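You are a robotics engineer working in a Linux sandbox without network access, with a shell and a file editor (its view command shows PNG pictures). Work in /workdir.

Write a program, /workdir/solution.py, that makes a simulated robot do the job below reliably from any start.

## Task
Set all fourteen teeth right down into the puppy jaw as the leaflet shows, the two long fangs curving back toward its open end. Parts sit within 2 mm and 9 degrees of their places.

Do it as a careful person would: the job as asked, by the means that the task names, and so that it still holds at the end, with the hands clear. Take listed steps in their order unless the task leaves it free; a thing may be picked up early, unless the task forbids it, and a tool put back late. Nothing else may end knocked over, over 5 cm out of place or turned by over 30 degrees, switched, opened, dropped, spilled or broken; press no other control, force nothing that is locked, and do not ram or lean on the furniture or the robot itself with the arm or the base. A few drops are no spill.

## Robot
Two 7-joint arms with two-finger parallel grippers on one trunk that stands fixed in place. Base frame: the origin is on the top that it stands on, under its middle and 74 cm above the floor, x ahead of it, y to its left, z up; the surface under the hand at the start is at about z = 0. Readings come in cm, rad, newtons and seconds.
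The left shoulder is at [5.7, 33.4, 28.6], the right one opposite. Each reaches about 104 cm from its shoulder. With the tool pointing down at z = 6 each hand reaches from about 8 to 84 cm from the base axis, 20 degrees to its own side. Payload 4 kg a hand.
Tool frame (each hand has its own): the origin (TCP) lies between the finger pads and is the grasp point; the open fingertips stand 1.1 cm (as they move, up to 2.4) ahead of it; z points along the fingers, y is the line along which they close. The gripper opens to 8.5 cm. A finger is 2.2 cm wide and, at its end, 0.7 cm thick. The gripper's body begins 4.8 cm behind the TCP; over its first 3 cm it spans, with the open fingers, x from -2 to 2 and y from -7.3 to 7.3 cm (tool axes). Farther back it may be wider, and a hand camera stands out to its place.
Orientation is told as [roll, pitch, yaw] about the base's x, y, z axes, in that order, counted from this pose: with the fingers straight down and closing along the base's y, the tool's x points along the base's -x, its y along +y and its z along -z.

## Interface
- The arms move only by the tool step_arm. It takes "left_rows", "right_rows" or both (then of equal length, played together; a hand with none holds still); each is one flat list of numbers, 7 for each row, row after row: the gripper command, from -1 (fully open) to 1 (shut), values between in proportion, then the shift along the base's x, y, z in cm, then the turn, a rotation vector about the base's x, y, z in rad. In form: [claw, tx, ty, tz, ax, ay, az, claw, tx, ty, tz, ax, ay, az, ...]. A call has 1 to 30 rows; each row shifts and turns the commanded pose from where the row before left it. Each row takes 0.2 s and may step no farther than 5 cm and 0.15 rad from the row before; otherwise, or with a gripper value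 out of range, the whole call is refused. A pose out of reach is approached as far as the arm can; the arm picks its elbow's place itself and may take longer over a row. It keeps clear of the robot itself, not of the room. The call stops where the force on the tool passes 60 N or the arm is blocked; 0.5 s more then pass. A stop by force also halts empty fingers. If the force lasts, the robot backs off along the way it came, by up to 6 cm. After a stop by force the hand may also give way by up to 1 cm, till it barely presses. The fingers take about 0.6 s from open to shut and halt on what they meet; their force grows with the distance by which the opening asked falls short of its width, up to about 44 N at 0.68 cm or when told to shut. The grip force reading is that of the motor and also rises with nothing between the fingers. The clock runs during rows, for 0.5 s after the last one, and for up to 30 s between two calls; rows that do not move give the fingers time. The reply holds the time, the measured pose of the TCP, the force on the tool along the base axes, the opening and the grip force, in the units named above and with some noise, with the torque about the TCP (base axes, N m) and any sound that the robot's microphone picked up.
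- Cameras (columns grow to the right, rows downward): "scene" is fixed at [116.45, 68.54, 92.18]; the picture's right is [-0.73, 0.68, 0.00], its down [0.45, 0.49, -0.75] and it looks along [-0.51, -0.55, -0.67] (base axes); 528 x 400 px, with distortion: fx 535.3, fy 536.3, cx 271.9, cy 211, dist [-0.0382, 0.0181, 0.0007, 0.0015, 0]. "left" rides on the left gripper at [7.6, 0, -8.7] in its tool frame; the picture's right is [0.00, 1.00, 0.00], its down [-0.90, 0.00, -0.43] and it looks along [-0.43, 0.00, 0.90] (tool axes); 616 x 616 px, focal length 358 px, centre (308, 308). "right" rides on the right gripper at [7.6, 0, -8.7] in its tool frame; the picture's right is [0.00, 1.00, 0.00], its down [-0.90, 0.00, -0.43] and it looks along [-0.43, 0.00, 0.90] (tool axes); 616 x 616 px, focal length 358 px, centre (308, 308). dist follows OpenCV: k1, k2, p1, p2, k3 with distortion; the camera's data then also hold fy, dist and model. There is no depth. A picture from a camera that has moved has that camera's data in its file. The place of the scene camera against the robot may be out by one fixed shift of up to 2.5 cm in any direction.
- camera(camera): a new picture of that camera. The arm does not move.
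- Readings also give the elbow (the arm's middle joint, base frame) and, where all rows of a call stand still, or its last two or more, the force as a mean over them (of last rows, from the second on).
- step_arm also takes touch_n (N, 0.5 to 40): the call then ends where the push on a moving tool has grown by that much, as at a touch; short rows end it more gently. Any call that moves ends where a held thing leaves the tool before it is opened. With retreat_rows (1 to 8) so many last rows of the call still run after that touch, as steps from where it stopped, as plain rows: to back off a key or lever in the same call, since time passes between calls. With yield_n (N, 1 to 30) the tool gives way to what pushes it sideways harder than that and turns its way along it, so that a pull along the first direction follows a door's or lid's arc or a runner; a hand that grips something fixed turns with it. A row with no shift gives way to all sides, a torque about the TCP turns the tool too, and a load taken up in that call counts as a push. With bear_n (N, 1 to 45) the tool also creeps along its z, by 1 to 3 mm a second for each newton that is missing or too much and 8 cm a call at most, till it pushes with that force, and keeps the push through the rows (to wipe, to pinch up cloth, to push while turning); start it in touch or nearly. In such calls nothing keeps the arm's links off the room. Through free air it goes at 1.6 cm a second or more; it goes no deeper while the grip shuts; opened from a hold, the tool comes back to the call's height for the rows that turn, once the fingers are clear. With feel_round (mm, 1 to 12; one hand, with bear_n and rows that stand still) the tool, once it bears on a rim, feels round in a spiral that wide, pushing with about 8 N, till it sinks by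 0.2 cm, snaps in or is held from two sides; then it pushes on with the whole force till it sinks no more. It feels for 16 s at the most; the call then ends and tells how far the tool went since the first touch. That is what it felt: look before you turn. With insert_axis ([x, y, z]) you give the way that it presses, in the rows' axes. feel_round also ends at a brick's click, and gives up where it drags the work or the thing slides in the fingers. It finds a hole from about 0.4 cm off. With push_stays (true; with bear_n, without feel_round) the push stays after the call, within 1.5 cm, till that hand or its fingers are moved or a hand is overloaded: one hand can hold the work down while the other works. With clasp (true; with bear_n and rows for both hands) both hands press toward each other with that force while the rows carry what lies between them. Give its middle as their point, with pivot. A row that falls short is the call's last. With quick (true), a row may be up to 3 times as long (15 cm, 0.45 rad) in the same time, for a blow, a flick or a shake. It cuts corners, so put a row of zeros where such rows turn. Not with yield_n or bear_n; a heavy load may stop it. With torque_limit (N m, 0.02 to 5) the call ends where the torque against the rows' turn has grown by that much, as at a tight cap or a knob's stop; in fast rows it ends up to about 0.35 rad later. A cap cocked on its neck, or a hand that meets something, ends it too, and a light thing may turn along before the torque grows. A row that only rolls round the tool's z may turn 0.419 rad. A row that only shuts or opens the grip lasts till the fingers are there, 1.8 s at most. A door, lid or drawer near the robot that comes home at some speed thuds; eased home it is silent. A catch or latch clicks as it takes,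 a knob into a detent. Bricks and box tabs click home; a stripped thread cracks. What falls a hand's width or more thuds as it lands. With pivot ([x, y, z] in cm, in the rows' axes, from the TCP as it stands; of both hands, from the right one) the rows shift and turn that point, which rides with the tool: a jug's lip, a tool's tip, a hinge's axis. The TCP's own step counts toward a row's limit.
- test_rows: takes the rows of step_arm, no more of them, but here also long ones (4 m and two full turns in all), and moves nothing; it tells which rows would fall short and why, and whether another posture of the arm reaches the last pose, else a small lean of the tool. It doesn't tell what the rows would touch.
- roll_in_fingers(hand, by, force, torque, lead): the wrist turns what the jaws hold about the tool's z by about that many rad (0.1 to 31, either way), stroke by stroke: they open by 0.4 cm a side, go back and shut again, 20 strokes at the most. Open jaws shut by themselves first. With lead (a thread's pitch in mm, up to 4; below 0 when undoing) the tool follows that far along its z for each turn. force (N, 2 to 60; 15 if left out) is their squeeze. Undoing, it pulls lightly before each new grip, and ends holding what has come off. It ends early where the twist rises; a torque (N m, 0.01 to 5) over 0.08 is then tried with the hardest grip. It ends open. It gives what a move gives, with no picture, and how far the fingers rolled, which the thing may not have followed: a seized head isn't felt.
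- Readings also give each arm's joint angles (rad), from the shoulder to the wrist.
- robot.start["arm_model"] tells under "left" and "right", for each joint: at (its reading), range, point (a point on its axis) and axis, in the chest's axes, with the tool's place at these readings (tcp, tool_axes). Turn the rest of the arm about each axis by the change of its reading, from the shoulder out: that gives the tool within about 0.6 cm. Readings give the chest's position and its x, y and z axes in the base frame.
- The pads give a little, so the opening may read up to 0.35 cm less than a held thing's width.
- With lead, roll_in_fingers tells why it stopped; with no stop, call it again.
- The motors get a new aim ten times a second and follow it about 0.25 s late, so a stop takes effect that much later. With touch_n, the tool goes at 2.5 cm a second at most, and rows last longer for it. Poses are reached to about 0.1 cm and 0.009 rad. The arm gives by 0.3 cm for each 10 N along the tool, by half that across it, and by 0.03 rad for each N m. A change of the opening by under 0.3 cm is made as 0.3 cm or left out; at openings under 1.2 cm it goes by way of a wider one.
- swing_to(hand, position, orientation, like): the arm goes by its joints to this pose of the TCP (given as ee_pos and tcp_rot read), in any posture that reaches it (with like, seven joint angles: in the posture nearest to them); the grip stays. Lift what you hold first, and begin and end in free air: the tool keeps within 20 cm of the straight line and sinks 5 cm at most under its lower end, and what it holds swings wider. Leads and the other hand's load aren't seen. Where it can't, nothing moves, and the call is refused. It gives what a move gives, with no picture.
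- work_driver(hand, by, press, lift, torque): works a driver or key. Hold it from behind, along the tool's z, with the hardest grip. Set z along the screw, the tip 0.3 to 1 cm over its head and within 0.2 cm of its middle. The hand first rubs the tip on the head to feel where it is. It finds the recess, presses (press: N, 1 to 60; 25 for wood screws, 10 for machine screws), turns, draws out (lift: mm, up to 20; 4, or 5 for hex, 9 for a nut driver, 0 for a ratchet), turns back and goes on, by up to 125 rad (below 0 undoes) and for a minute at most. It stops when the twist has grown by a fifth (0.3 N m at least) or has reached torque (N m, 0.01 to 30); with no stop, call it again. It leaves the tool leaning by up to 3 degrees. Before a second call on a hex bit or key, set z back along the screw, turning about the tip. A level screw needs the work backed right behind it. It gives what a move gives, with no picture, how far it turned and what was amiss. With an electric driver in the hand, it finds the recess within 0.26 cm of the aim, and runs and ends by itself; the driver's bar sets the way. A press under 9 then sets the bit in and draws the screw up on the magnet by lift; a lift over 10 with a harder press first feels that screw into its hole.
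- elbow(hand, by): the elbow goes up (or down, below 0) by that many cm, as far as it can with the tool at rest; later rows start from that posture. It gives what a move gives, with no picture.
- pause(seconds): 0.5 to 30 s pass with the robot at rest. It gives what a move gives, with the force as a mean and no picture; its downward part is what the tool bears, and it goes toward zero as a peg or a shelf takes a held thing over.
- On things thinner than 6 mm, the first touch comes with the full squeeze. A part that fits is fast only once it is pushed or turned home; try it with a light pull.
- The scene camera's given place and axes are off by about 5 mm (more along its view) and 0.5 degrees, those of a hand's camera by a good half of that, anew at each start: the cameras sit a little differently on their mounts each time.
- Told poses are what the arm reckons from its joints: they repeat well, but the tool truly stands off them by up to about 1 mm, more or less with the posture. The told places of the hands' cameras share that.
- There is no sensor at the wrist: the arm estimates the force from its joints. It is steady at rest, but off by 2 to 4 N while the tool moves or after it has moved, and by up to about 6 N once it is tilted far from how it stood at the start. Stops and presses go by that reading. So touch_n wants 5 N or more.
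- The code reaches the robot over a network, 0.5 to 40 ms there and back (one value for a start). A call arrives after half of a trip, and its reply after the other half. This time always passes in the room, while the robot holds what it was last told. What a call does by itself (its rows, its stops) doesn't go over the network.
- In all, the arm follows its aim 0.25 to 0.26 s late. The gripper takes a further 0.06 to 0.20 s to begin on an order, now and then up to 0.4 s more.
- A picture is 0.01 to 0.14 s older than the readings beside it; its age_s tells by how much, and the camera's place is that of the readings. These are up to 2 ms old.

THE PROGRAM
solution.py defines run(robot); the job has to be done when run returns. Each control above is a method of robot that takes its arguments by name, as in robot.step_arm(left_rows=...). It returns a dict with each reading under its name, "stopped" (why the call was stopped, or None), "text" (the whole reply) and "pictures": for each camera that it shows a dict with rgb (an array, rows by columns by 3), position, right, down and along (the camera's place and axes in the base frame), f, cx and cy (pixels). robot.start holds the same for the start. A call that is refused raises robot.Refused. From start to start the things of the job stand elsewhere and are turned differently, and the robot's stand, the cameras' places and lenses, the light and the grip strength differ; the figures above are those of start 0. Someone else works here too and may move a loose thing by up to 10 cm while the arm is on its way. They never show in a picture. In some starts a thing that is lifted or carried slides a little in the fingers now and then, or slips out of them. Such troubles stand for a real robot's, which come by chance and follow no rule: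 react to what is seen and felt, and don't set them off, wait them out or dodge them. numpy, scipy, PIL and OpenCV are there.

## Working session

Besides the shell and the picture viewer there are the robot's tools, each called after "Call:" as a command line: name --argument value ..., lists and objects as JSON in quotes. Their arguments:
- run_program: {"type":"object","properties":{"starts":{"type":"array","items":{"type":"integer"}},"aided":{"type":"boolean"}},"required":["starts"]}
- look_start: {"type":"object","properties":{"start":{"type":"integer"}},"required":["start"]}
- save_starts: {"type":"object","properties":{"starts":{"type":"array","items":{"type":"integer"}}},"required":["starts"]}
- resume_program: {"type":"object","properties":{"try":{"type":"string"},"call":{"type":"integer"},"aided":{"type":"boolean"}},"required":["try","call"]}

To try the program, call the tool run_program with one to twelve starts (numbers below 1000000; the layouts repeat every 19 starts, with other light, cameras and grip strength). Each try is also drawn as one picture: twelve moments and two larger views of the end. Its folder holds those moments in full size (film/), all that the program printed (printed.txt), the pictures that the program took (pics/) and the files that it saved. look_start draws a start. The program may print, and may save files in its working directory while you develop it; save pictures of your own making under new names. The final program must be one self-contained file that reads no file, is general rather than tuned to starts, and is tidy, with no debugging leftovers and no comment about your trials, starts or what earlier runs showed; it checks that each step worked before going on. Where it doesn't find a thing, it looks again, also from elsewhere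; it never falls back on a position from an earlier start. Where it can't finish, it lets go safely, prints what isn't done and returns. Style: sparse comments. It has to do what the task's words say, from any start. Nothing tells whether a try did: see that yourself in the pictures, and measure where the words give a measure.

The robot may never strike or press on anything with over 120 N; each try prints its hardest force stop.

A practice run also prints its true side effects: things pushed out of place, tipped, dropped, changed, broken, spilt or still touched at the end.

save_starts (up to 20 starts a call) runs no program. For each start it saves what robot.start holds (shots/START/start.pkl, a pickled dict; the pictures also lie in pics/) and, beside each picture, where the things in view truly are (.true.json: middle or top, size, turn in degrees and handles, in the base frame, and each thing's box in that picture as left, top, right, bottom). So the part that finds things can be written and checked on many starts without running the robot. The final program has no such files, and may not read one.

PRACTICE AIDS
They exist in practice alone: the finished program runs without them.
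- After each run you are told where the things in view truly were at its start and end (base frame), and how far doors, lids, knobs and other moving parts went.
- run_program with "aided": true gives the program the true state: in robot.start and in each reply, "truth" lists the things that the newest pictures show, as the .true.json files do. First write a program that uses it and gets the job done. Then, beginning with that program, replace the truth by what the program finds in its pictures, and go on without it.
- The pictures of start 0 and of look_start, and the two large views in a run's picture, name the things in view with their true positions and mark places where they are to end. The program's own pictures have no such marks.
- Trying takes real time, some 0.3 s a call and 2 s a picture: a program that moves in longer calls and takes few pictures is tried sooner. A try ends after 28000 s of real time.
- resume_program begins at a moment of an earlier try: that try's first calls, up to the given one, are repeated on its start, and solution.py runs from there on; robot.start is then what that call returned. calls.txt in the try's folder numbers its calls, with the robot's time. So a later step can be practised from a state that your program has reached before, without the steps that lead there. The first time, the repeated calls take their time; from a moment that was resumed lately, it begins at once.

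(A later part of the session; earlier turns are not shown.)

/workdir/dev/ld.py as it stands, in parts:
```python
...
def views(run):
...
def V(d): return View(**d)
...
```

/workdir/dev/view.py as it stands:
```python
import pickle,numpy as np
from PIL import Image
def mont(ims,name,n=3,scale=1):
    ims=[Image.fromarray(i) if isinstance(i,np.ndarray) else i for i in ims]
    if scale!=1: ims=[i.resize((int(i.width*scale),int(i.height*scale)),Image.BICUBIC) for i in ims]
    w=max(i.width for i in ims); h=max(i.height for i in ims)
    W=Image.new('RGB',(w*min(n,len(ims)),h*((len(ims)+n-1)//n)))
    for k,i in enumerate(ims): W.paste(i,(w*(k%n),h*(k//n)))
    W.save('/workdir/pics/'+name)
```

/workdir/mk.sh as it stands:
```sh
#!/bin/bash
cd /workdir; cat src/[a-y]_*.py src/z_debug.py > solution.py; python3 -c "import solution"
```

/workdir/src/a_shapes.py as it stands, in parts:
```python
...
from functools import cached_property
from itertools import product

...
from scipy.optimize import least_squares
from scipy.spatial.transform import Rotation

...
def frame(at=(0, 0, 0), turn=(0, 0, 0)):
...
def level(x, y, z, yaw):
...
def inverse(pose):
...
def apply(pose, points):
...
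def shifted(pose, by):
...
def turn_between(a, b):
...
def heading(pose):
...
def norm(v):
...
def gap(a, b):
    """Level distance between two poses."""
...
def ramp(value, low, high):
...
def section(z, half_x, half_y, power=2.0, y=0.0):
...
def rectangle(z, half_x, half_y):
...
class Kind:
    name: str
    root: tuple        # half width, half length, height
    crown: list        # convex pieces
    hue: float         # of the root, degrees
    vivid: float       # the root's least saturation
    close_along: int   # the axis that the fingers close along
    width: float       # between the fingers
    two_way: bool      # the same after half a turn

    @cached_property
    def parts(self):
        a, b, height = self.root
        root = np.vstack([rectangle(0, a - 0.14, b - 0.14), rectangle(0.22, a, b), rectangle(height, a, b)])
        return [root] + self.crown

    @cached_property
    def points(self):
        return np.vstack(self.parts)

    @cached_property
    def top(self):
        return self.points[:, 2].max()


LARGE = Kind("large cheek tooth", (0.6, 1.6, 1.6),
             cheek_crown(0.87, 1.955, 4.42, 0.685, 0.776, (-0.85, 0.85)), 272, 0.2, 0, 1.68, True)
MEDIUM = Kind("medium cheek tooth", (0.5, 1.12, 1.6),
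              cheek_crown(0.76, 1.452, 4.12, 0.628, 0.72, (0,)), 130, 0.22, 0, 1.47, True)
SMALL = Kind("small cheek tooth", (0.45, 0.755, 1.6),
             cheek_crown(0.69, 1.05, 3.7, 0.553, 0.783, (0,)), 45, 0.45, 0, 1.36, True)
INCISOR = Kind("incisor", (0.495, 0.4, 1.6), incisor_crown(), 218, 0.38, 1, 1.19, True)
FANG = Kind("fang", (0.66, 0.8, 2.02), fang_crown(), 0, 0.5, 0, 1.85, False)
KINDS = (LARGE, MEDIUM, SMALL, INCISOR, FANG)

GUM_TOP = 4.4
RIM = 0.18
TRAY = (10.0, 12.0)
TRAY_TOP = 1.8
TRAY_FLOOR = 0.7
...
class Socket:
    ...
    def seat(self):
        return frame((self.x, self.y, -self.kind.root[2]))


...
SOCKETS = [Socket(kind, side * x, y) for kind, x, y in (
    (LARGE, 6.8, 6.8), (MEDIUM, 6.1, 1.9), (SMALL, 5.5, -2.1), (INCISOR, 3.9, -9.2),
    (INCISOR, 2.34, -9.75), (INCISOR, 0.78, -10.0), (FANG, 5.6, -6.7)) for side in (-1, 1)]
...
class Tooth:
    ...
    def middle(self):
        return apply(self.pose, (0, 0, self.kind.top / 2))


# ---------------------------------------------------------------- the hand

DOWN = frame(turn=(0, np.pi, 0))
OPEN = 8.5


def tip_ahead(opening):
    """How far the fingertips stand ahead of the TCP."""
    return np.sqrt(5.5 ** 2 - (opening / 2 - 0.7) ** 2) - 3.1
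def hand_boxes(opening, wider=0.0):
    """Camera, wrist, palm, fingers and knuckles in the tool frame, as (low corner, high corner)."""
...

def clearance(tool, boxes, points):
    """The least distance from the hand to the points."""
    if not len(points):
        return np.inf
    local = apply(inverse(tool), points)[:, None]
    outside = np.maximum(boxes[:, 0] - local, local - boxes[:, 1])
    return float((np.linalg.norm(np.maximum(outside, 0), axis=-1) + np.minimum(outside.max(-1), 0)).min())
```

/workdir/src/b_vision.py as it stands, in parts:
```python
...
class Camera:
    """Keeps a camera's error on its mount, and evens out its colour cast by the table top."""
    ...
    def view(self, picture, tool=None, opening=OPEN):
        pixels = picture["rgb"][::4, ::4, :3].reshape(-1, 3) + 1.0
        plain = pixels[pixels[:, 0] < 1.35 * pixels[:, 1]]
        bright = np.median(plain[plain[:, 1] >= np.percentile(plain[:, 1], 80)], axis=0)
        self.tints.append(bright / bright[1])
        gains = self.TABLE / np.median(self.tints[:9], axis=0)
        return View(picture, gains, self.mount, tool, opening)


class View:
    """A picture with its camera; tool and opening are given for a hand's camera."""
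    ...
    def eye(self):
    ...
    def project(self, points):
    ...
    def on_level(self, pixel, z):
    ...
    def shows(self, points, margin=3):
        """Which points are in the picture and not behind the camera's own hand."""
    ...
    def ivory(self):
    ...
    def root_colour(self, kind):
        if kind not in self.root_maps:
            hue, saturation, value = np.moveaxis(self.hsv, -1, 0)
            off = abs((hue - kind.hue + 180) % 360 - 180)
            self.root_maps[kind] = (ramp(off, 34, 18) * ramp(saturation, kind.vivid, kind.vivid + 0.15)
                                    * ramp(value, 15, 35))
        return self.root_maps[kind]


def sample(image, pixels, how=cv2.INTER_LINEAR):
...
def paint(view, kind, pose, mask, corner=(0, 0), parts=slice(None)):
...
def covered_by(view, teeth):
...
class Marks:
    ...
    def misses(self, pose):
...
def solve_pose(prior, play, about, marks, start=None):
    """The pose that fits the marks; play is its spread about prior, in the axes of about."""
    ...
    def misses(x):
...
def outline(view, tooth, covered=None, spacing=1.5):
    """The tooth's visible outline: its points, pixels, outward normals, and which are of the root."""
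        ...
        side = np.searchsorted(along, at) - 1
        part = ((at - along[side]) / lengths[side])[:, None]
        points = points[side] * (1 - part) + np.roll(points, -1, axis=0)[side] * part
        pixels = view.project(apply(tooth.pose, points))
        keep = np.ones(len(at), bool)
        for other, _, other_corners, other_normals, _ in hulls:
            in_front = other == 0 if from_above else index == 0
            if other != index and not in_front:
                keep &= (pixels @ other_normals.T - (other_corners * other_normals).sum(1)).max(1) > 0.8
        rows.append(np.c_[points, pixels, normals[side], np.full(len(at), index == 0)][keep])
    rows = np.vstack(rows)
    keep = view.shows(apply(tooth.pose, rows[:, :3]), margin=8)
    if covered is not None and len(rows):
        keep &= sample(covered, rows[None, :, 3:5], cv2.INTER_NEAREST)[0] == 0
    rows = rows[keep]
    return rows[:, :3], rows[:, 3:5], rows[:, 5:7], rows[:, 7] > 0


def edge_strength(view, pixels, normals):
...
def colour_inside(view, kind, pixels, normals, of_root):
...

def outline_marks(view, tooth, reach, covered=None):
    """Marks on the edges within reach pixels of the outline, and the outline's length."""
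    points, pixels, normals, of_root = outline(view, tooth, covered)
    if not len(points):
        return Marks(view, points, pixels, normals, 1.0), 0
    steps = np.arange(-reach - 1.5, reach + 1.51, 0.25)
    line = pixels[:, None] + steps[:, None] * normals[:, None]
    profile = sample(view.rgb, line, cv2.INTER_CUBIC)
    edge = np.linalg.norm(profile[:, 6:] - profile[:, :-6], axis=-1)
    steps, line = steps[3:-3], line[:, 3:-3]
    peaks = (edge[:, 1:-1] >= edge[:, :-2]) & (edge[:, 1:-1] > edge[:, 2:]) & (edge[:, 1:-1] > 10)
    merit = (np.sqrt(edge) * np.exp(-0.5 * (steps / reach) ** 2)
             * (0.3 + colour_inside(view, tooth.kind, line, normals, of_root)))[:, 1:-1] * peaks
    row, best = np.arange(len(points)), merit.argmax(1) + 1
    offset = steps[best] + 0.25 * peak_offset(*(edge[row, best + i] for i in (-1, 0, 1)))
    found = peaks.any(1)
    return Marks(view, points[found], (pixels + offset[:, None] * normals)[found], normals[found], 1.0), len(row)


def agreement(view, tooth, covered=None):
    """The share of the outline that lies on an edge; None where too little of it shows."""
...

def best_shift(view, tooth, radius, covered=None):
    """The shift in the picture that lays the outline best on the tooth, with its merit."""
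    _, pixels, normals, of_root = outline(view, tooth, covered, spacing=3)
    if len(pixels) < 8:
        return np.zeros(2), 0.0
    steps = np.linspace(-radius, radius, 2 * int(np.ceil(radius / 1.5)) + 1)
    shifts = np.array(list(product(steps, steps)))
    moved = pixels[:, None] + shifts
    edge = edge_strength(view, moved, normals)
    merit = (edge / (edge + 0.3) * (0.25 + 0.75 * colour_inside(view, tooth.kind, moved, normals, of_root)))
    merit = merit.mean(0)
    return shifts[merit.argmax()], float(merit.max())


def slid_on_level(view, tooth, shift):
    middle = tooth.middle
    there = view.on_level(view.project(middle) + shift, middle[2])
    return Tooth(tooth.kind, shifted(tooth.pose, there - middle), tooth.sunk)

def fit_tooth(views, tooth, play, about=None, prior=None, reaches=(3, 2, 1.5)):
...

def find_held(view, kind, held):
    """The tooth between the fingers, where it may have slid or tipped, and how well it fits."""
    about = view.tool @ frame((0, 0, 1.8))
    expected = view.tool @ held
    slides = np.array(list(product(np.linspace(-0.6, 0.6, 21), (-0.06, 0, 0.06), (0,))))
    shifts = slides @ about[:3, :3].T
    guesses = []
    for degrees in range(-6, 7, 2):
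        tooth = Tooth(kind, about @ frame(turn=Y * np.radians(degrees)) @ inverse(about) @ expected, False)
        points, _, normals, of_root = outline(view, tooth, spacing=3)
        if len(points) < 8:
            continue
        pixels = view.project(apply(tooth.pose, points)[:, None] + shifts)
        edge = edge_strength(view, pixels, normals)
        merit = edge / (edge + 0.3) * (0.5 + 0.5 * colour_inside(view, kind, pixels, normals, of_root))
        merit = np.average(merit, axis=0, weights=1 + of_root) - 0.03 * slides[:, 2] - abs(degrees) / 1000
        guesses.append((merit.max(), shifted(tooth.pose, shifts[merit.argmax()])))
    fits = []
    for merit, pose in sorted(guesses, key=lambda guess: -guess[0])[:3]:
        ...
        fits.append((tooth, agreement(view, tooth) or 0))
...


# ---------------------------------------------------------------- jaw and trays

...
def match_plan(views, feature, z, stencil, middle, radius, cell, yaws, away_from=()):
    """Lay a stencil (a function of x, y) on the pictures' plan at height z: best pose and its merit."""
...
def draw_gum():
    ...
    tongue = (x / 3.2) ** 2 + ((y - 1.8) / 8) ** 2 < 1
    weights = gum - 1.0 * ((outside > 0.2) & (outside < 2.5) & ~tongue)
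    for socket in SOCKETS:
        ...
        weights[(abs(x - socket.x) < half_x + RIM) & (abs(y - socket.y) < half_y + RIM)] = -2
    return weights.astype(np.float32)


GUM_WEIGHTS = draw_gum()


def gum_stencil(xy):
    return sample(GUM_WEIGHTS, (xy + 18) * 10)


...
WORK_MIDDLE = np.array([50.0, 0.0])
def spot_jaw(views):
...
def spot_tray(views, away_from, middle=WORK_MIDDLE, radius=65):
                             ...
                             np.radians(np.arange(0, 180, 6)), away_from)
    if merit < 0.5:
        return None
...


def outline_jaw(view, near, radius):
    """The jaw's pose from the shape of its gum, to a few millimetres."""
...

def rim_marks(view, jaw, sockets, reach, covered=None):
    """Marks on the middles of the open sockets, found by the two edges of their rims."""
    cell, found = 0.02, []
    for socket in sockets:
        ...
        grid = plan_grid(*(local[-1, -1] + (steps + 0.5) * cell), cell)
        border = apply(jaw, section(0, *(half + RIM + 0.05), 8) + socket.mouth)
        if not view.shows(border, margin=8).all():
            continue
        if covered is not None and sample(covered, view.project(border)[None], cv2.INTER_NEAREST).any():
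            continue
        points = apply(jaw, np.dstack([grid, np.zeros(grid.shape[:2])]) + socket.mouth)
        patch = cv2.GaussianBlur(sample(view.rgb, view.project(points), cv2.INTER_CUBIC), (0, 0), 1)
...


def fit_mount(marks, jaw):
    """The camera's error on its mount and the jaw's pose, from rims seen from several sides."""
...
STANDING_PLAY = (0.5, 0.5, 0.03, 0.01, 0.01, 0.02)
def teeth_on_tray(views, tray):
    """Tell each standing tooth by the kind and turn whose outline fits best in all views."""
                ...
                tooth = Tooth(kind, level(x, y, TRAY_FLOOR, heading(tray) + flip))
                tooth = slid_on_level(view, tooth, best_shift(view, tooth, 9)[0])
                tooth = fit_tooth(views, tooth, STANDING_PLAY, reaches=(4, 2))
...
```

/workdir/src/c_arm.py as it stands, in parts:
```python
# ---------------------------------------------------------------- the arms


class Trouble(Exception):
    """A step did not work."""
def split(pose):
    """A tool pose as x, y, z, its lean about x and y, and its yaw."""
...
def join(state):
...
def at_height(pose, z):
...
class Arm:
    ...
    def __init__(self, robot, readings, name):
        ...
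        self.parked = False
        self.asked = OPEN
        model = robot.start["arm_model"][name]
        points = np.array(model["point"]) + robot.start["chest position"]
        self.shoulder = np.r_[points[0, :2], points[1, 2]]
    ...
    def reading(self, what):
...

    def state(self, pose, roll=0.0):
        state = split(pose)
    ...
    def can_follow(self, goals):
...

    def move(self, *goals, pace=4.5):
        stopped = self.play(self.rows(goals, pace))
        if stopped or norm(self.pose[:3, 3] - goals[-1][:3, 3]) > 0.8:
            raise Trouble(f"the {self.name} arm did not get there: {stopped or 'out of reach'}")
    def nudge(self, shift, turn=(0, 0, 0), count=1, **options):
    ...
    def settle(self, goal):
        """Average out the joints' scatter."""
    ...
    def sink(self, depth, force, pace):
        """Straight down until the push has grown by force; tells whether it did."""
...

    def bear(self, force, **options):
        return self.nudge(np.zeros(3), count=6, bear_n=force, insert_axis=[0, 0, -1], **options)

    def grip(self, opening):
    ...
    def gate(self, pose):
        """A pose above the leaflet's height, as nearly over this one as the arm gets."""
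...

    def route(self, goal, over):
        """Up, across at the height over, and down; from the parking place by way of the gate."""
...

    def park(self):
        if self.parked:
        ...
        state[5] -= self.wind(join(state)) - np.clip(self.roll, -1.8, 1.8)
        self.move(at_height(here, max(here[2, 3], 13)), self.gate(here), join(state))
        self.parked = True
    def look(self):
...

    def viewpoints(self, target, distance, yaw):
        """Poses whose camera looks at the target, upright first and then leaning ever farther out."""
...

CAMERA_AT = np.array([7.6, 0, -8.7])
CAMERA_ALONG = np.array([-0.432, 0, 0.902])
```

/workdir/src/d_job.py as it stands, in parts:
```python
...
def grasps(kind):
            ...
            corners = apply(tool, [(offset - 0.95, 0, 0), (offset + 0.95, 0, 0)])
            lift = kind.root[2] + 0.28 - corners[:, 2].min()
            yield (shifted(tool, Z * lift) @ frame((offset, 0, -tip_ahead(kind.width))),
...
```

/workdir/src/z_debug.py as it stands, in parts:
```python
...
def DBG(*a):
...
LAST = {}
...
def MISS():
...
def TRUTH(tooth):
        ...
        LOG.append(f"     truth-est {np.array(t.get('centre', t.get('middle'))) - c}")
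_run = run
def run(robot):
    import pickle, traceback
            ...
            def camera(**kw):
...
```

View /workdir/pics/h1.png

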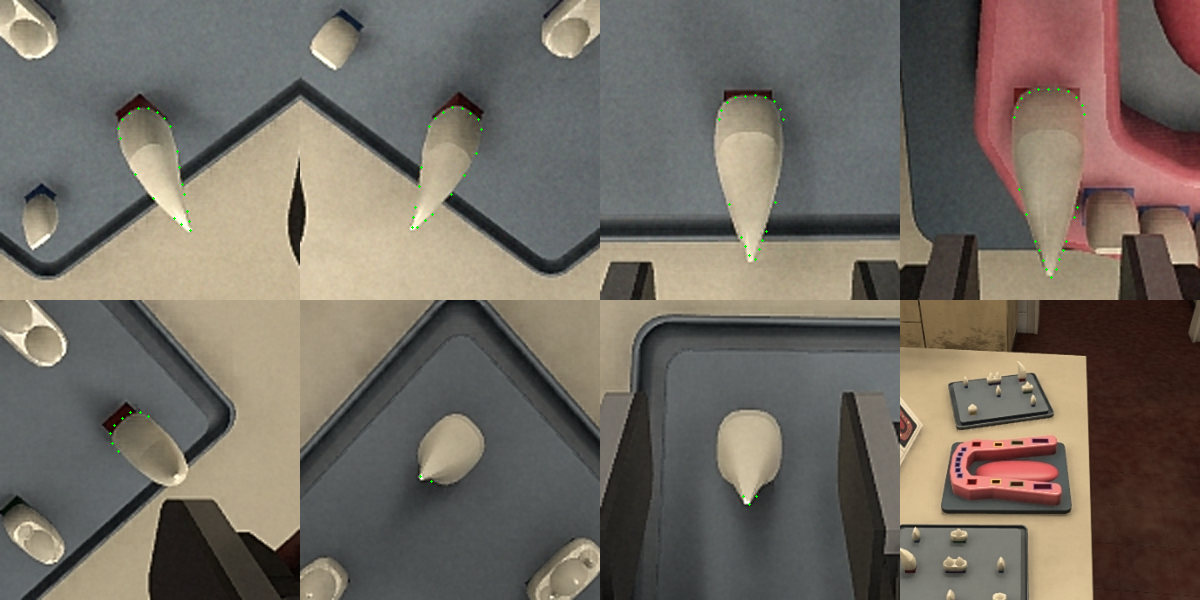

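```bash
cd /workdir; python3 - <<'E'
s=open('src/b_vision.py').read()
s=s.replace('''                keep &= (pixels @ other_normals.T - (other_corners * other_normals).sum(1)).max(1) > 0.8
''','''                outside = (pixels @ other_normals.T - (other_corners * other_normals).sum(1)).max(1)
                keep &= outside > (-0.1 if index and other else 0.8)
''')
open('src/b_vision.py','w').write(s)
E
./mk.sh; cd dev; cat > h4.py <<'E'
from ld import *
import glob,re,json
v=V(views('/workdir/runs/011_start11')[2])
j=spot_jaw([v]); a=spot_tray([v],[j])
print(match_plan([v], "slate", 1.5, tray_stencil, WORK_MIDDLE, 65, 0.6,np.radians(np.arange(0, 180, 6)), [j,a])[1], views('/workdir/runs/011_start11')[2]['gains'])
mont([np.clip(v.rgb,0,255).astype(np.uint8),(v.slate*255).astype(np.uint8)],'h1.png',2,1)
S.DBG=lambda *a: out.append(a)
for d in sorted(glob.glob('/workdir/runs/01[01]_*')):
    t=open(d+'/log.txt').read(); vs=views(d)
    out=[]
    for m in re.finditer(r'\[view (\d+)\]\ntray',t):
        i=int(m.group(1)); vv=[V(vs[i-1]),V(vs[i])]
        c=vv[0].on_level(vv[0].centre,1.5)
        tray=spot_tray(vv,[],c[:2],12)
        teeth_on_tray(vv,tray)
    print(d[14:],len(out),'min',min(o[3][0] for o in out),'margin',round(min(o[3][0]-o[3][1] for o in out if o[1]!='fang'),2),[[float(x) for x in o[3][:2]] for o in out if o[1]=='fang'])
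E
python3 h4.py
```

```text
0.4915109872817993 [1.06 1.   0.88]
010_start1 14 min 0.8 margin 0.17 [[0.96, 0.8], [0.89, 0.76]]
010_start2 14 min 0.85 margin 0.22 [[0.94, 0.77], [0.88, 0.73]]
010_start3 14 min 0.81 margin 0.13 [[0.88, 0.67], [0.95, 0.8]]
010_start4 14 min 0.86 margin 0.16 [[0.93, 0.76], [0.94, 0.66]]
011_start10 14 min 0.87 margin 0.22 [[0.92, 0.76], [0.88, 0.76]]
011_start11 7 min 0.87 margin 0.21 [[0.91, 0.69]]
011_start12 14 min 0.71 margin 0.17 [[0.93, 0.77], [0.96, 0.79]]
011_start5 14 min 0.86 margin 0.2 [[0.9, 0.76], [0.93, 0.83]]
011_start6 14 min 0.83 margin 0.18 [[0.88, 0.74], [0.94, 0.73]]
011_start7 14 min 0.86 margin 0.16 [[0.9, 0.75], [0.96, 0.76]]
011_start8 14 min 0.74 margin 0.07 [[0.95, 0.76], [0.9, 0.75]]
011_start9 14 min 0.77 margin 0.1 [[0.96, 0.75], [0.85, 0.72]]
```

View /workdir/pics/h1.png

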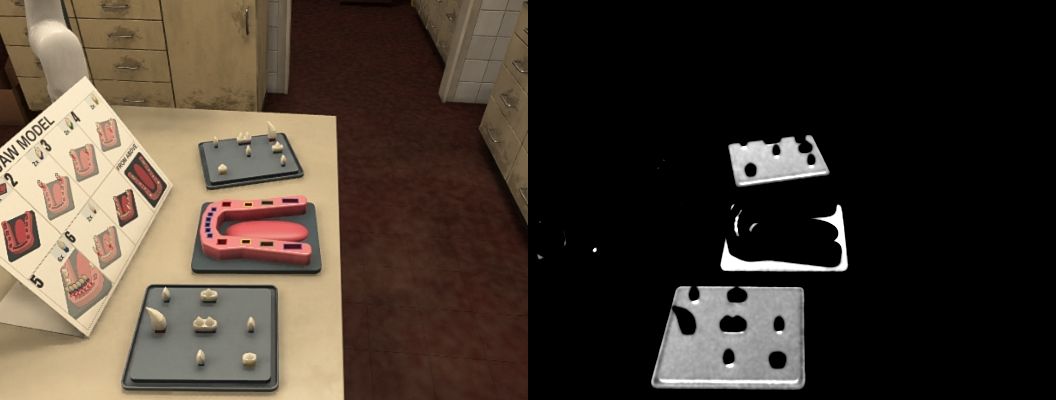

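```bash
cd /workdir/dev; sed -n 1,25p t1.py; cat > h5.py <<'E'
from ld import *
import glob,json
def est(rgb,lo,mode):
    px=rgb[::4,::4,:3].reshape(-1,3)+1.0
    pl=px[px[:,0]<1.35*px[:,1]]
    b=pl[pl[:,1]>=np.percentile(pl[:,1],lo)]
    r=np.log(b[:,2]/b[:,0])
    if not mode: return np.median(r)
    h,e=np.histogram(r,np.arange(-1,0.6,0.01)); h=np.convolve(h,np.hanning(9),'same')
    return e[h.argmax()]+0.005
res={'scene':[], 'hand':[]}
for s in range(59):
    st=pickle.load(open(f'/workdir/shots/{s}/start.pkl','rb'))
    tr=json.load(open(glob.glob(f'/workdir/shots/{s}/pics/*scene.true.json')[0]))['things']
    j=[t for t in tr if t['name']=='puppy jaw'][0]
    p=st['pictures']['scene']; v=View(p,np.ones(3),np.eye(4),None,8.5)
    ring=apply(level(*j['centre'][:2],0,np.radians(j['yaw'])),section(0,12.5,15,8))
    c=sample(v.rgb,v.project(ring)[None])[0]; c=c[c[:,1]>=np.median(c[:,1])]
    true=np.median(np.log(c[:,2]/c[:,0]))
    res['scene'].append([true]+[est(p['rgb'],lo,m)-true for lo,m in ((80,0),(60,0),(60,1),(75,1))])
a=np.array(res['scene']); print(a[:,0].min(),a[:,0].max(),np.percentile(a[:,1:],[0,10,50,90,100],axis=0))
E
python3 h5.py
```

```text
import pickle,json,time,sys
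sys.path.insert(0,'/workdir'); exec(open('/workdir/solution.py').read())
np.set_printoptions(precision=2,suppress=True,linewidth=150)
def truth(s):
    T={}
    for c in ['scene','left','right']:
        for t in json.load(open(f'shots/{s}/pics/000_{c}.true.json'))['things']: T[(t['name'],tuple(t['centre']))]=t
    return list(T.values())
def tool_of(r,h): return frame(r[h+'_ee_pos'],Rotation.from_euler('xyz',r[h+'_tcp_rot']).as_rotvec())@DOWN
if __name__=='__main__':
  mp=match_plan; ms=[]
  def match_plan(*a,**k):
    r=mp(*a,**k); ms.append(round(r[1],2)); return r
  for s in map(int,sys.argv[1:]):
    st=pickle.load(open(f'shots/{s}/start.pkl','rb')); T=truth(s); t0=time.time(); ms.clear()
    sc=Camera().view(st['pictures']['scene']); J=[t for t in T if t['name']=='puppy jaw'][0]
    j=spot_jaw([sc]); a=spot_tray([sc],[j]); b=spot_tray([sc],[j,a]) if a is not None else None; c=spot_tray([sc],[x for x in(j,a,b) if x is not None])
    L=[t for t in T if 'large' in t['name']]
    out=f"{s} jaw {j[:2,3]-J['centre'][:2]} third {c is not None} {ms} "
    for tr in (a,b):
        if tr is None: out+=' NOTRAY'; continue
        l=min(L,key=lambda t:norm(tr[:2,3]-t['centre'][:2])); out+=f" {norm(tr[:2,3]-l['centre'][:2]):.1f}/{(np.degrees(heading(tr))-l['yaw']+90)%180-90:.0f}"
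    for h in('left','right'):
        v=Camera().view(st['pictures'][h],tool_of(st,h)); ms.clear()
        q=outline_jaw(v,j[:2,3],8)
-0.38324129581451416 -0.1281125545501709 [[ 0.   -0.   -0.01 -0.02]
 [ 0.01  0.   -0.01 -0.01]
 [ 0.02  0.01  0.    0.  ]
 [ 0.07  0.02  0.02  0.02]
 [ 0.11  0.04  0.04  0.08]]
```

```bash
cd /workdir; sed -i 's/np.percentile(plain\[:, 1\], 80)/np.percentile(plain[:, 1], 62)/; s/    if merit < 0.5:/    if merit < 0.42:/' src/b_vision.py; ./mk.sh; cd dev; cat > h6.py <<'E'
from ld import *
import glob,re
R={k.name:[] for k in KINDS}; G={'gum':[], 'tongue':[], 'side':[],'tray':[],'plate':[]}
for d in sorted(glob.glob('/workdir/runs/01[01]_*')):
    t=open(d+'/log.txt').read(); vs=views(d)
    tints=[]
    for blk in re.split(r'\n(?=(?:large|medium|small|incisor|fang)[a-z ]* (?:left|right))',t)[1:]:
        k=[k for k in KINDS if k.name.split()[0]==blk.split()[0]][0]
        m=re.search(r'view (\d+)\]  held',blk)
        if not m: continue
        v=V(vs[int(m.group(1))])
        if split(v.tool)[3:5].__abs__().max()>0.05: continue
        p=apply(v.tool,(k.root[1-k.close_along]+ (0 if k is not INCISOR else 0),0,2.4+0.28+k.root[2]-0.55))
        h=sample(v.hsv,v.project(p)[None,None])[0,0]; h[0]=(h[0]-k.hue+180)%360-180+k.hue
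        R[k.name].append(h)
    m=re.search(r'calibrate left.*array\(\[([^\]]*)\]\), (\S+)\)',t); c=[float(x) for x in m.group(1).split(',')]; jaw=level(*c,np.radians(float(m.group(2))))
    v=V(vs[4])
    for n,ps in (('gum',[(6.4,4,0),(-6.4,4,0),(5.7,-4.3,0)]),('tongue',[(0,0,-2),(1.5,3,-2),(-1.5,3,-2),(0,6,-2)]),('plate',[(9.3,-8,-3.5),(-9.3,-8,-3.5)])):
        for p in ps:
            h=sample(v.hsv,v.project(apply(jaw,p))[None,None])[0,0]; G[n].append(h)
for n,a in list(R.items())+list(G.items()):
    if len(a): print(n,len(a),np.percentile(a,[2,25,50,75,98],axis=0).T.round(2).tolist())
E
python3 h6.py
```

```text
large cheek tooth 20 [[283.88, 288.57, 291.09, 295.03, 307.3], [0.37, 0.43, 0.45, 0.48, 0.5], [47.02, 55.89, 61.72, 66.65, 76.85]]
medium cheek tooth 21 [[78.55, 92.85, 106.75, 110.97, 118.88], [0.41, 0.44, 0.47, 0.48, 0.49], [39.07, 49.34, 53.17, 58.36, 63.23]]
small cheek tooth 22 [[34.42, 36.5, 36.97, 37.73, 38.44], [0.78, 0.82, 0.83, 0.84, 0.86], [89.7, 96.66, 108.7, 116.39, 134.41]]
incisor 62 [[127.45, 195.53, 211.55, 232.6, 352.87], [0.04, 0.09, 0.17, 0.38, 0.6], [41.72, 57.22, 71.1, 92.03, 144.58]]
fang 21 [[1.99, 3.65, 3.96, 4.56, 5.27], [0.66, 0.73, 0.75, 0.77, 0.81], [63.33, 77.92, 83.7, 96.84, 108.86]]
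gum 36 [[0.65, 356.4, 357.2, 357.97, 359.09], [0.32, 0.42, 0.45, 0.47, 0.49], [143.88, 182.17, 207.56, 239.52, 250.86]]
tongue 48 [[334.52, 356.86, 357.43, 358.19, 359.69], [0.44, 0.48, 0.53, 0.55, 0.57], [160.71, 188.22, 200.1, 221.43, 250.96]]
plate 24 [[0.64, 122.39, 182.79, 197.54, 358.03], [0.02, 0.03, 0.12, 0.5, 0.75], [69.78, 97.81, 111.29, 149.39, 238.23]]
```

```bash
cd /workdir; cp -r src src_v1; python3 - <<'E'
s=open('src/a_shapes.py').read()
s=s.replace('''    hue: float         # of the root, degrees
    vivid: float       # the root's least saturation
    close_along: int   # the axis that the fingers close along
    width: float       # between the fingers
    two_way: bool      # the same after half a turn
''','''    colour: tuple      # of the root: hue and its spread in degrees, least saturation
    close_along: int   # the axis that the fingers close along at the jaw
    two_way: bool      # the same after half a turn
''')
s=s.replace('''        return self.points[:, 2].max()

''','''        return self.points[:, 2].max()

    @property
    def depth(self):
        return self.root[2]

    @property
    def flips(self):
        return [level(0, 0, 0, yaw) for yaw in ((0, np.pi) if self.two_way else (0,))]

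    def width(self, axis):
        """What the fingers read on the crown's foot."""
        return np.ptp(self.points[self.points[:, 2] < self.depth + 1.3, axis]) - 0.05

''',1)
s=s.replace("272, 0.2, 0, 1.68, True","(282, 34, 0.2), 0, True").replace("130, 0.22, 0, 1.47, True","(120, 40, 0.22), 0, True").replace("45, 0.45, 0, 1.36, True","(42, 22, 0.52), 0, True").replace("218, 0.38, 1, 1.19, True","(225, 32, 0.33), 1, True").replace("0, 0.5, 0, 1.85, False","(7, 11, 0.53), 0, False")
s=s.replace("-self.kind.root[2]))","-self.kind.depth))")
s=s.replace('''TRAY = (10.0, 12.0)
''','''PLATE = (10.0, 12.5)
PLATE_TOP = 1.0
TRAY = (10.0, 12.0)
''')
s=s.replace('''        return apply(self.pose, (0, 0, self.kind.top / 2))
''','''        return apply(self.pose, (0, 0, self.kind.top / 2))

    @property
    def upright(self):
        return self.pose[2, 2] > 0.9


def beyond(pose, half, points):
    """How far the points lie outside a level rectangle."""
    return (abs(apply(inverse(pose), points)[..., :2]) - half).max(-1)
''')
s=s.replace('''def clearance(tool''','''def hand_points(opening, wider=0.0):
    """Points along the edges of the hand."""
    shares = [s for s in product(np.linspace(0, 1, 6), repeat=3) if sum(v in (0, 1) for v in s) >= 2]
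    return np.vstack([low + (high - low) * shares for low, high in hand_boxes(opening, wider)])


def clearance(tool''')
open('src/a_shapes.py','w').write(s)

s=open('src/b_vision.py').read()
s=s.replace('''            off = abs((hue - kind.hue + 180) % 360 - 180)
            self.root_maps[kind] = (ramp(off, 34, 18) * ramp(saturation, kind.vivid, kind.vivid + 0.15)
''','''            middle, spread, vivid = kind.colour
            off = abs((hue - middle + 180) % 360 - 180)
            self.root_maps[kind] = (ramp(off, spread, 0.55 * spread) * ramp(saturation, vivid, vivid + 0.13)
''').replace("kind.root[2]","kind.depth")
a=s.index("def find_held("); b=s.index("# ---------------------------------------------------------------- jaw and trays")
s=s[:a]+'''def find_held(view, tooth, knocked):
    """Fit a held tooth: carried it slides down in the fingers, knocked it also shifts and tips."""
    closing = view.tool[:3, 1]
    about = level(*apply(view.tool, (0, 0, 1.8)), np.arctan2(closing[1], closing[0]) - np.pi / 2)
    if knocked:
        along, down, tips, play = np.linspace(-0.6, 0.6, 21), (0,), range(-10, 11, 2), (0.3, 0.05, 0.1)
    else:
        along, down, tips, play = (0,), np.linspace(-0.3, 1.2, 16), (-3, 0, 3), (0.06, 0.25, 0.03)
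    slides = np.array(list(product(along, (-0.07, 0, 0.07), np.negative(down))))
    shifts = slides @ about[:3, :3].T
    guesses = []
    for degrees in tips:
        tipped = about @ frame(turn=Y * np.radians(degrees)) @ inverse(about) @ tooth.pose
        points, _, normals, of_root = outline(view, Tooth(tooth.kind, tipped, False), spacing=3)
        if len(points) >= 8:
            pixels = view.project(apply(tipped, points)[:, None] + shifts)
            merit = np.average(edge_merit(view, tooth.kind, pixels, normals, of_root), axis=0, weights=1 + of_root)
            merit -= 0.03 * np.linalg.norm(slides, axis=1) + 0.002 * abs(degrees)
            guesses.append((merit.max(), shifted(tipped, shifts[merit.argmax()])))
    fits = [fit_tooth([view], Tooth(tooth.kind, pose, False), (play[0], 0.1, play[1], 0.02, play[2], 0.012),
                      about, tooth.pose, reaches=(2, 1.5))
            for _, pose in sorted(guesses, key=lambda guess: -guess[0])[:3]]
    return max(fits, key=lambda fit: agreement(view, fit) or 0, default=tooth)


def likeness(views, tooth):
    """What speaks for a loose tooth: the colours of its root and crown, and edges along its outline."""
    total = 0.0
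    for view in views:
        pixels = view.project(tooth.points)
        low = np.clip(pixels.min(0) - 1, 0, view.size - 2).astype(int)
        high = np.clip(pixels.max(0) + 2, low + 1, view.size).astype(int)
        window = np.s_[low[1]:high[1], low[0]:high[0]]
        root, crown = (paint(view, tooth.kind, tooth.pose, np.zeros((high - low)[::-1], np.uint8), low, parts) > 0
                       for parts in (slice(1), slice(1, None)))
        if apply(inverse(tooth.pose), view.eye)[2] > tooth.kind.depth:
            root &= ~crown
        colour = ((2 * view.root_colour(tooth.kind)[window] - 1)[root].sum()
                  + (view.ivory[window] - 1)[crown & ~root].sum())
        _, pixels, normals, _ = outline(view, tooth, spacing=3)
        edge = edge_strength(view, pixels[:, None], normals) if len(pixels) else np.zeros(0)
        scale = view.focal[0] / norm(tooth.middle - view.eye)
        total += colour / scale ** 2 + 1.5 * (edge / (edge + 0.25) - 0.45).sum() / scale
    return total / len(views)


def root_blobs(view, kind, covered):
    """The middles of the patches of a root's colour, with their areas."""
    mask = ((view.root_colour(kind) > 0.5) & (covered == 0)).astype(np.uint8)
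    mask = cv2.morphologyEx(mask, cv2.MORPH_OPEN, np.ones((4, 4), np.uint8))
    _, _, stats, middles = cv2.connectedComponentsWithStats(mask)
    return [(middle, s[4]) for middle, s in zip(middles[1:], stats[1:]) if s[4] < 3000]


def find_fallen(views, kind, near):
    """A tooth in any pose, whose root is within a few centimetres of near; None if there is none."""
    steps = np.arange(-2.6, 2.61, 0.2)
    places = near + np.array(list(product(steps, repeat=3)))
    places = places[places[:, 2] > 0.2].reshape(-1, 1, 3)
    blurred = [cv2.GaussianBlur(view.root_colour(kind), (0, 0), 7) for view in views]
    merit = np.prod([sample(image, view.project(places)) + 0.02 for image, view in zip(blurred, views)], axis=0)
    root = places[merit.argmax(), 0]
    guesses = []
    for tilt, yaws in ((0, 1), (25, 8), (55, 16), (80, 24), (100, 24), (125, 16)):
        for yaw, roll in product(np.arange(yaws) / yaws, np.arange(4 if kind.two_way else 8) / 8):
            turn = Rotation.from_euler("ZYZ", (2 * np.pi * yaw, np.radians(tilt), 2 * np.pi * roll)).as_rotvec()
            tooth = Tooth(kind, frame(root, turn) @ frame((0, 0, -0.45 * kind.depth)), False)
            guesses.append((likeness(views, tooth), tooth))
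    fits = []
    for _, tooth in sorted(guesses, key=lambda guess: -guess[0])[:14]:
        for reaches in ((6, 4), (3, 2, 1.5)):
            tooth = fit_tooth(views, tooth, (0.3, 0.3, 0.3, 0.2, 0.2, 0.2), reaches=reaches)
        fits.append((likeness(views, tooth), tooth))
    merit, tooth = max(fits, key=lambda fit: fit[0])
    share = np.mean([agreement(view, tooth) or 0 for view in views])
    DBG("  fallen", kind.name, tooth.middle, tooth.pose[2, :3], merit, share)
    return tooth if share > 0.55 and merit > 1.0 else None


'''+s[b:]
s=s.replace('''def outline_marks(''','''def edge_merit(view, kind, pixels, normals, of_root):
    edge = edge_strength(view, pixels, normals)
    return edge / (edge + 0.3) * (0.3 + 0.7 * colour_inside(view, kind, pixels, normals, of_root))


def outline_marks(''')
s=s.replace('''    moved = pixels[:, None] + shifts
    edge = edge_strength(view, moved, normals)
    merit = (edge / (edge + 0.3) * (0.25 + 0.75 * colour_inside(view, tooth.kind, moved, normals, of_root)))
    merit = merit.mean(0)
    return shifts[merit.argmax()], float(merit.max())


def slid_on_level(view, tooth, shift):
    middle = tooth.middle
    there = view.on_level(view.project(middle) + shift, middle[2])
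''','''    merit = edge_merit(view, tooth.kind, pixels[:, None] + shifts, normals, of_root).mean(0)
    middle = tooth.middle
    there = view.on_level(view.project(middle) + shifts[merit.argmax()], middle[2])
''').replace('''def best_shift(view, tooth, radius, covered=None):
    """The shift in the picture that lays the outline best on the tooth, with its merit."""
    _, pixels, normals, of_root = outline(view, tooth, covered, spacing=3)
    if len(pixels) < 8:
        return np.zeros(2), 0.0
''','''def slid_to_fit(view, tooth, radius):
    """The tooth, slid on its level by up to radius pixels to where its outline fits best."""
    _, pixels, normals, of_root = outline(view, tooth, spacing=3)
    if len(pixels) < 8:
        return tooth
''').replace("slid_on_level(view, tooth, best_shift(view, tooth, 9)[0])","slid_to_fit(view, tooth, 9)")
s=s.replace('''def rim_marks(view, jaw, sockets, reach, covered=None):
    """Marks on the middles of the open sockets, found by the two edges of their rims."""
''','''def rims_shown(view, jaw, sockets, covered):
    shown = []
    for socket in sockets:
        border = apply(jaw, section(0, *np.add(socket.kind.root[:2], RIM + 0.07), 8) + socket.mouth)
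        hidden = sample(covered, view.project(border)[None], cv2.INTER_NEAREST).any()
        if view.shows(border, margin=8).all() and not hidden:
            shown.append(socket)
    return shown


def rim_marks(view, jaw, sockets, reach):
    """Marks on the middles of the open sockets, found by the two edges of their rims."""
''').replace('''        border = apply(jaw, section(0, *(half + RIM + 0.05), 8) + socket.mouth)
        if not view.shows(border, margin=8).all():
            continue
        if covered is not None and sample(covered, view.project(border)[None], cv2.INTER_NEAREST).any():
            continue
''','')
s=s.replace('''    weights = gum - 1.0''','''    weights = gum - 1.0''')
s=s.replace('''def gum_stencil(xy):''','''def jaw_height(points):
    """The height of the jaw's surface over the table, at points in its frame."""
    xy = points[:, :2]
    tongue = 1 - (xy[:, 0] / 3.2) ** 2 - ((xy[:, 1] - 1.8) / 8) ** 2
    height = PLATE_TOP * (abs(xy) < PLATE).all(1) + TONGUE_HEIGHT * np.sqrt(np.maximum(tongue, 0))
    return np.where(sample(GUM_PLAN, (xy[None] + 18) * 10)[0] > 0, GUM_TOP, height)


def gum_stencil(xy):''')
s=s.replace("    return weights.astype(np.float32)\n\n\nGUM_WEIGHTS = draw_gum()","    return gum, weights.astype(np.float32)\n\n\nGUM_PLAN, GUM_WEIGHTS = draw_gum()")
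open('src/b_vision.py','w').write(s)
s=open('src/a_shapes.py').read()
s=s.replace("PLATE_TOP = 1.0\n","PLATE_TOP = 1.0\nTONGUE_HEIGHT = 1.5\n")
open('src/a_shapes.py','w').write(s)

s=open('src/c_arm.py').read()
s=s.replace('''        self.asked = OPEN
''','''        self.asked = OPEN
        self.load = None   # the held tooth, in the tool's frame
''',1)
s=s.replace('''    def state(self, pose''','''    def strain(self, pose):
        return 0.3 * self.wind(pose) ** 2 + max(norm(self.wrist(pose)) - 62, 0) / 5

    def state(self, pose''')
s=s.replace('''    def move(self, *goals, pace=4.5):
        stopped = self.play(self.rows(goals, pace))
''','''    def move(self, *goals, pace=4.5, **options):
        stopped = self.play(self.rows(goals, pace), **options)
''')
s=s.replace('''    def bear(self, force, **options):
        return self.nudge(np.zeros(3), count=6, bear_n=force, insert_axis=[0, 0, -1], **options)
''','''    def bear(self, force):
        self.nudge(np.zeros(3), count=6, bear_n=force, insert_axis=[0, 0, -1])
''')
a=s.index("    def route(self"); b=s.index("    def park(self):")
s=s[:a]+'''    def hang(self, poses):
        """How far the hand and its load reach below the TCP in these poses."""
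        points = np.vstack([HAND] + ([self.load.points] if self.load else []))
        return max(-(points @ pose[2, :3]).min() for pose in poses)

    def route(self, goal, floor):
        """Up, across with everything above floor, and down; from the parking place by way of the gate."""
        here = self.gate(goal) if self.parked else self.pose
        over = floor + self.hang(map(join, np.linspace(self.state(here), self.state(goal), 5)))
        return [at_height(here, max(over, here[2, 3])), at_height(goal, max(over, goal[2, 3])), goal]

    def travel(self, goal, floor):
        legs, last = [], self.pose
        for pose in self.route(goal, floor):
            if norm(pose - last) > 0.1:
                legs.append(pose)
                last = pose
        self.parked = False
        self.move(*legs or [goal])

'''+s[b:]
s=s.replace("at_height(here, max(here[2, 3], 13))","at_height(here, max(here[2, 3], 11 + self.hang([here])))")
s=s.replace("CAMERA_AT = np.array([7.6, 0, -8.7])\nCAMERA_ALONG = np.array([-0.432, 0, 0.902])\n\n","\n").rstrip()+"\n\n\n"
s=s.replace("class Trouble(Exception):","HAND = hand_points(2.0)\nCAMERA_AT = np.array([7.6, 0, -8.7])\nCAMERA_ALONG = np.array([-0.432, 0, 0.902])\n\n\nclass Trouble(Exception):").replace("the arms\n\n\nHAND","the arms\n\nHAND")
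s=s.replace('''    def viewpoints(self, target, distance, yaw):''','''    def yaw_at(self, target, wind):
        out = target - self.shoulder
        return self.free_yaw + np.arctan2(out[1], out[0]) + wind

    def viewpoints(self, target, distance, yaw):''')
open('src/c_arm.py','w').write(s)
E
cat > src/d_bench.py <<'E'
# ---------------------------------------------------------------- what stands where


class Bench:
    """Finds the jaw, the trays and the teeth, and keeps track of them."""

    def __init__(self, robot):
        self.robot = robot
        readings = dict(robot.start)
        self.arms = [Arm(robot, readings, name) for name in ("left", "right")]
        self.scene = Camera()
        self.jaw = None
        self.trays = []
        self.loose = []
        self.filled = {}   # socket: the half turn of its tooth

    @property
    def seated(self):
        return [Tooth(socket.kind, self.jaw @ socket.seat @ flip) for socket, flip in self.filled.items()]

    @property
    def empty(self):
        return [socket for socket in SOCKETS if socket not in self.filled]

    @property
    def missing(self):
        """The kinds of which fewer are known than needed."""
        return [kind for kind in KINDS if sum(socket.kind is kind for socket in self.empty)
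                > sum(tooth.kind is kind for tooth in self.loose)]

    @property
    def floor(self):
        """The height above which the hands are free to move."""
        return 10.4 if any(socket.kind is FANG for socket in self.filled) else 8.8

    def ground(self, points):
        height = jaw_height(apply(inverse(self.jaw), points))
        for tray in self.trays:
            height = np.maximum(height, TRAY_TOP * (beyond(tray, TRAY, points) < 0))
        return height

    def outside(self, point):
        """How far a point is from the jaw and the trays, out where unknown things stand."""
        return max(0, min(beyond(pose, TRAY, point) for pose in [self.jaw] + self.trays))

    def use(self, arm):
        for other in self.arms:
            if other is not arm:
                other.park()

    def arms_for(self, point):
        arms = [arm for arm in self.arms if arm.calibrated]
        return sorted(arms, key=lambda arm: abs(norm(point[:2] - arm.shoulder[:2]) - 45) + 8 * arm.parked)

    def look_at(self, arm, target, distance, yaws):
        self.use(arm)
        for yaw in yaws:
            for pose in arm.viewpoints(target, distance, yaw):
                if arm.can_follow(arm.route(pose, 11)):
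                    arm.travel(pose, 11)
                    return arm.look()
        return None

    def look_round(self, arm, target, distance, winds):
        """Pictures of a place from several sides."""
        arm.asked = arm.asked and OPEN
        views = []
        for wind in sorted(winds, reverse=bool(arm.roll > 0)):
            yaws = arm.yaw_at(target, wind * np.array([1, 0.7]))
            views.append(self.look_at(arm, target, distance + 5 * (len(views) % 2), yaws))
        return [view for view in views if view]

    def overviews(self):
        """The scene camera's picture, and then ever more from the hands, high over the table."""
        self.use(None)
        views = [self.scene.view(self.robot.camera(camera="scene")["pictures"]["scene"])]
        yield views
        for arm in self.arms:
            for sideways in (15, -28):
                goal = level(*(arm.shoulder[:2] + (42, sideways * np.sign(arm.shoulder[1]))), arm.HIGH, 0)
                arm.move(goal @ level(0, 0, 0, arm.yaw_at(goal[:3, 3], 0)) @ DOWN)
                views.append(arm.look())
            arm.parked = False
            arm.park()
            yield views[1:]

    # ---- the jaw

    def calibrate(self, arm):
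        """Fit the hand camera's mount to the rims, seen from four sides."""
        marks = []
        for view in self.look_round(arm, np.append(self.jaw[:2, 3], GUM_TOP), 22, (-1.9, -0.65, 0.65, 1.9)):
            jaw = outline_jaw(view, self.jaw[:2, 3], 13)
            if jaw is not None:
                self.jaw = jaw
                marks.append(rim_marks(view, jaw, rims_shown(view, jaw, self.empty, covered_by(view, self.seated)), 0.4))
        marks = [m for m in marks if len(m.points) >= 8]
        fit = fit_mount(marks, self.jaw) if len(marks) >= 3 else None
        DBG("calibrate", arm.name, [len(m.points) // 2 for m in marks], fit and (fit[0][:3, 3], turn_between(np.eye(4), fit[0]) * 100, fit[1][:3, 3], np.degrees(heading(fit[1]))))
        if fit is None:
            raise Trouble("the jaw's rims could not be measured")
        arm.camera.mount, self.jaw = fit
        arm.calibrated = True

    def measure_jaw(self, view, held=()):
        """Correct the jaw's pose by its rims and teeth; tells whether they are where they should be."""
        seated = self.seated
        shown = rims_shown(view, self.jaw, self.empty, covered_by(view, [*seated, *held]))
        rims = rim_marks(view, self.jaw, shown, 0.35)
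        edges = []
        for tooth in seated:
            edge, length = outline_marks(view, tooth, 3, covered_by(view, [t for t in (*seated, *held) if t is not tooth]))
            edge.points, edge.spread = apply(inverse(self.jaw) @ tooth.pose, edge.points), 2.0
            edges += [(edge, length)] * (length >= 25)
        marks = [rims] + [edge for edge, _ in edges]
        about = frame(apply(self.jaw, np.vstack([m.points for m in marks] + [np.zeros(3)]).mean(0)))
        jaw = solve_pose(level(*self.jaw[:2, 3], GUM_TOP, heading(self.jaw)),
                         (0.3, 0.3, 0.05, 0.001, 0.001, 0.01), about, marks)
        fitting = ((abs(rims.misses(jaw)).reshape(-1, 2).max(1) < 1).sum()
                   + sum((abs(edge.misses(jaw)) < 0.9).sum() > 0.55 * length for edge, length in edges))
        DBG("  jaw", fitting, "of", len(shown), "+", len(edges), jaw[:3, 3], np.degrees(heading(jaw)))
        if fitting < max(2, 0.55 * (len(shown) + len(edges))):
            return False
        self.jaw = jaw
        return True

    def find_jaw(self, arm):
        """Find the jaw anew, near where it last was."""
        for wind in (0, 1.5, -1.5):
            target = np.append(self.jaw[:2, 3], GUM_TOP)
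            view = self.look_at(arm, target, 28, arm.yaw_at(target, np.array([wind, wind + 0.6, wind - 0.6])))
            jaw = view and outline_jaw(view, target, 14)
            if jaw is not None:
                self.jaw = jaw
                if self.measure_jaw(view):
                    return
        raise Trouble("the jaw is not where it was")

    # ---- the teeth

    def survey(self, tray, turns):
        """Find the teeth that stand in a tray's holes; gives the tray's pose, or None."""
        views = []
        for arm in self.arms_for(tray[:3, 3]):
            arm.asked = OPEN
            for turn in turns:
                yaws = sorted(heading(tray) + turn + np.array([0, np.pi]),
                              key=lambda yaw: abs(arm.wind(level(*tray[:3, 3], yaw) @ DOWN)))
                views += filter(None, [self.look_at(arm, tray[:3, 3], 29, yaws)])
            if len(views) >= 2:
                break
        tray = spot_tray(views, [self.jaw], tray[:2, 3], 12) if views else None
        if tray is not None:
            self.loose = [t for t in self.loose if beyond(tray, TRAY, t.middle) > 0] + teeth_on_tray(views, tray)
        return tray

    def take_stock(self):
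        """Find everything afresh."""
        for views in self.overviews():
            jaw, trays = spot_jaw(views), []
            while jaw is not None and len(trays) < 2 and (tray := spot_tray(views, [jaw] + trays)) is not None:
                trays.append(tray)
            if len(trays) == 2:
                break
        if jaw is None:
            raise Trouble("the jaw is not to be seen")
        self.jaw = jaw
        arms = [arm for arm in self.arms if norm(jaw[:2, 3] - arm.shoulder[:2]) < 68]
        if not arms:
            raise Trouble("the jaw is out of reach")
        if all(arm.calibrated for arm in arms) or self.filled:
            self.find_jaw(self.arms_for(jaw[:3, 3])[0])
        for arm in arms:
            if not arm.calibrated and len(self.empty) >= 6:
                self.calibrate(arm)
        self.loose = []
        self.trays = [found for tray in trays if (found := self.survey(tray, (np.pi / 4, -np.pi / 4))) is not None]
        if self.missing:
            self.search([pose[:3, 3] for pose in [self.jaw] + self.trays])
        if self.missing:
            fallen = [tooth for tooth in self.loose if not tooth.sunk]
            self.trays = [found for tray in trays if (found := self.survey(tray, (0, np.pi / 2))) is not None]
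            self.loose = fallen + [tooth for tooth in self.loose if tooth.sunk]

    def examine(self, kind, near):
        for arm in self.arms_for(near):
            views = self.look_round(arm, near, 19, (-1.7, 0, 1.7))
            if len(views) >= 2:
                tooth = find_fallen(views, kind, near)
                if tooth and all(norm(tooth.middle - other.middle) > 0.8 for other in self.loose + self.seated):
                    self.loose.append(tooth)
                return

    def suspects(self, view):
        """Places with the colour of a missing tooth's root, the likeliest first."""
        covered = covered_by(view, [Tooth(t.kind, t.pose, False) for t in self.loose + self.seated])
        found = []
        for kind in self.missing:
            for pixel, area in root_blobs(view, kind, covered):
                ray = np.array([view.on_level(pixel, z) for z in np.arange(5.2, 0.4, -0.2)])
                point = ray[np.argmax(ray[:, 2] < self.ground(ray) + 0.7)]
                area *= (norm(point - view.eye) / view.focal[0]) ** 2
                if 0.3 < area < 9 and self.outside(point) < 30:
                    found.append((min(area, 1.5) - self.outside(point) / 15, kind, point))
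        return [suspect[1:] for suspect in sorted(found, key=lambda suspect: -suspect[0])]

    def search(self, places):
        """Look round these places for teeth that have fallen."""
        examined = []
        for wind, place in product((0.3, -2.2), places):
            for arm in self.arms_for(place)[:1]:
                for view in self.look_round(arm, np.append(place[:2], 2.0), 33, [wind]):
                    for kind, point in self.suspects(view)[:3]:
                        DBG("  suspect", kind.name, point)
                        if kind in self.missing and all(norm(point - other) > 2 for other in examined):
                            examined.append(point)
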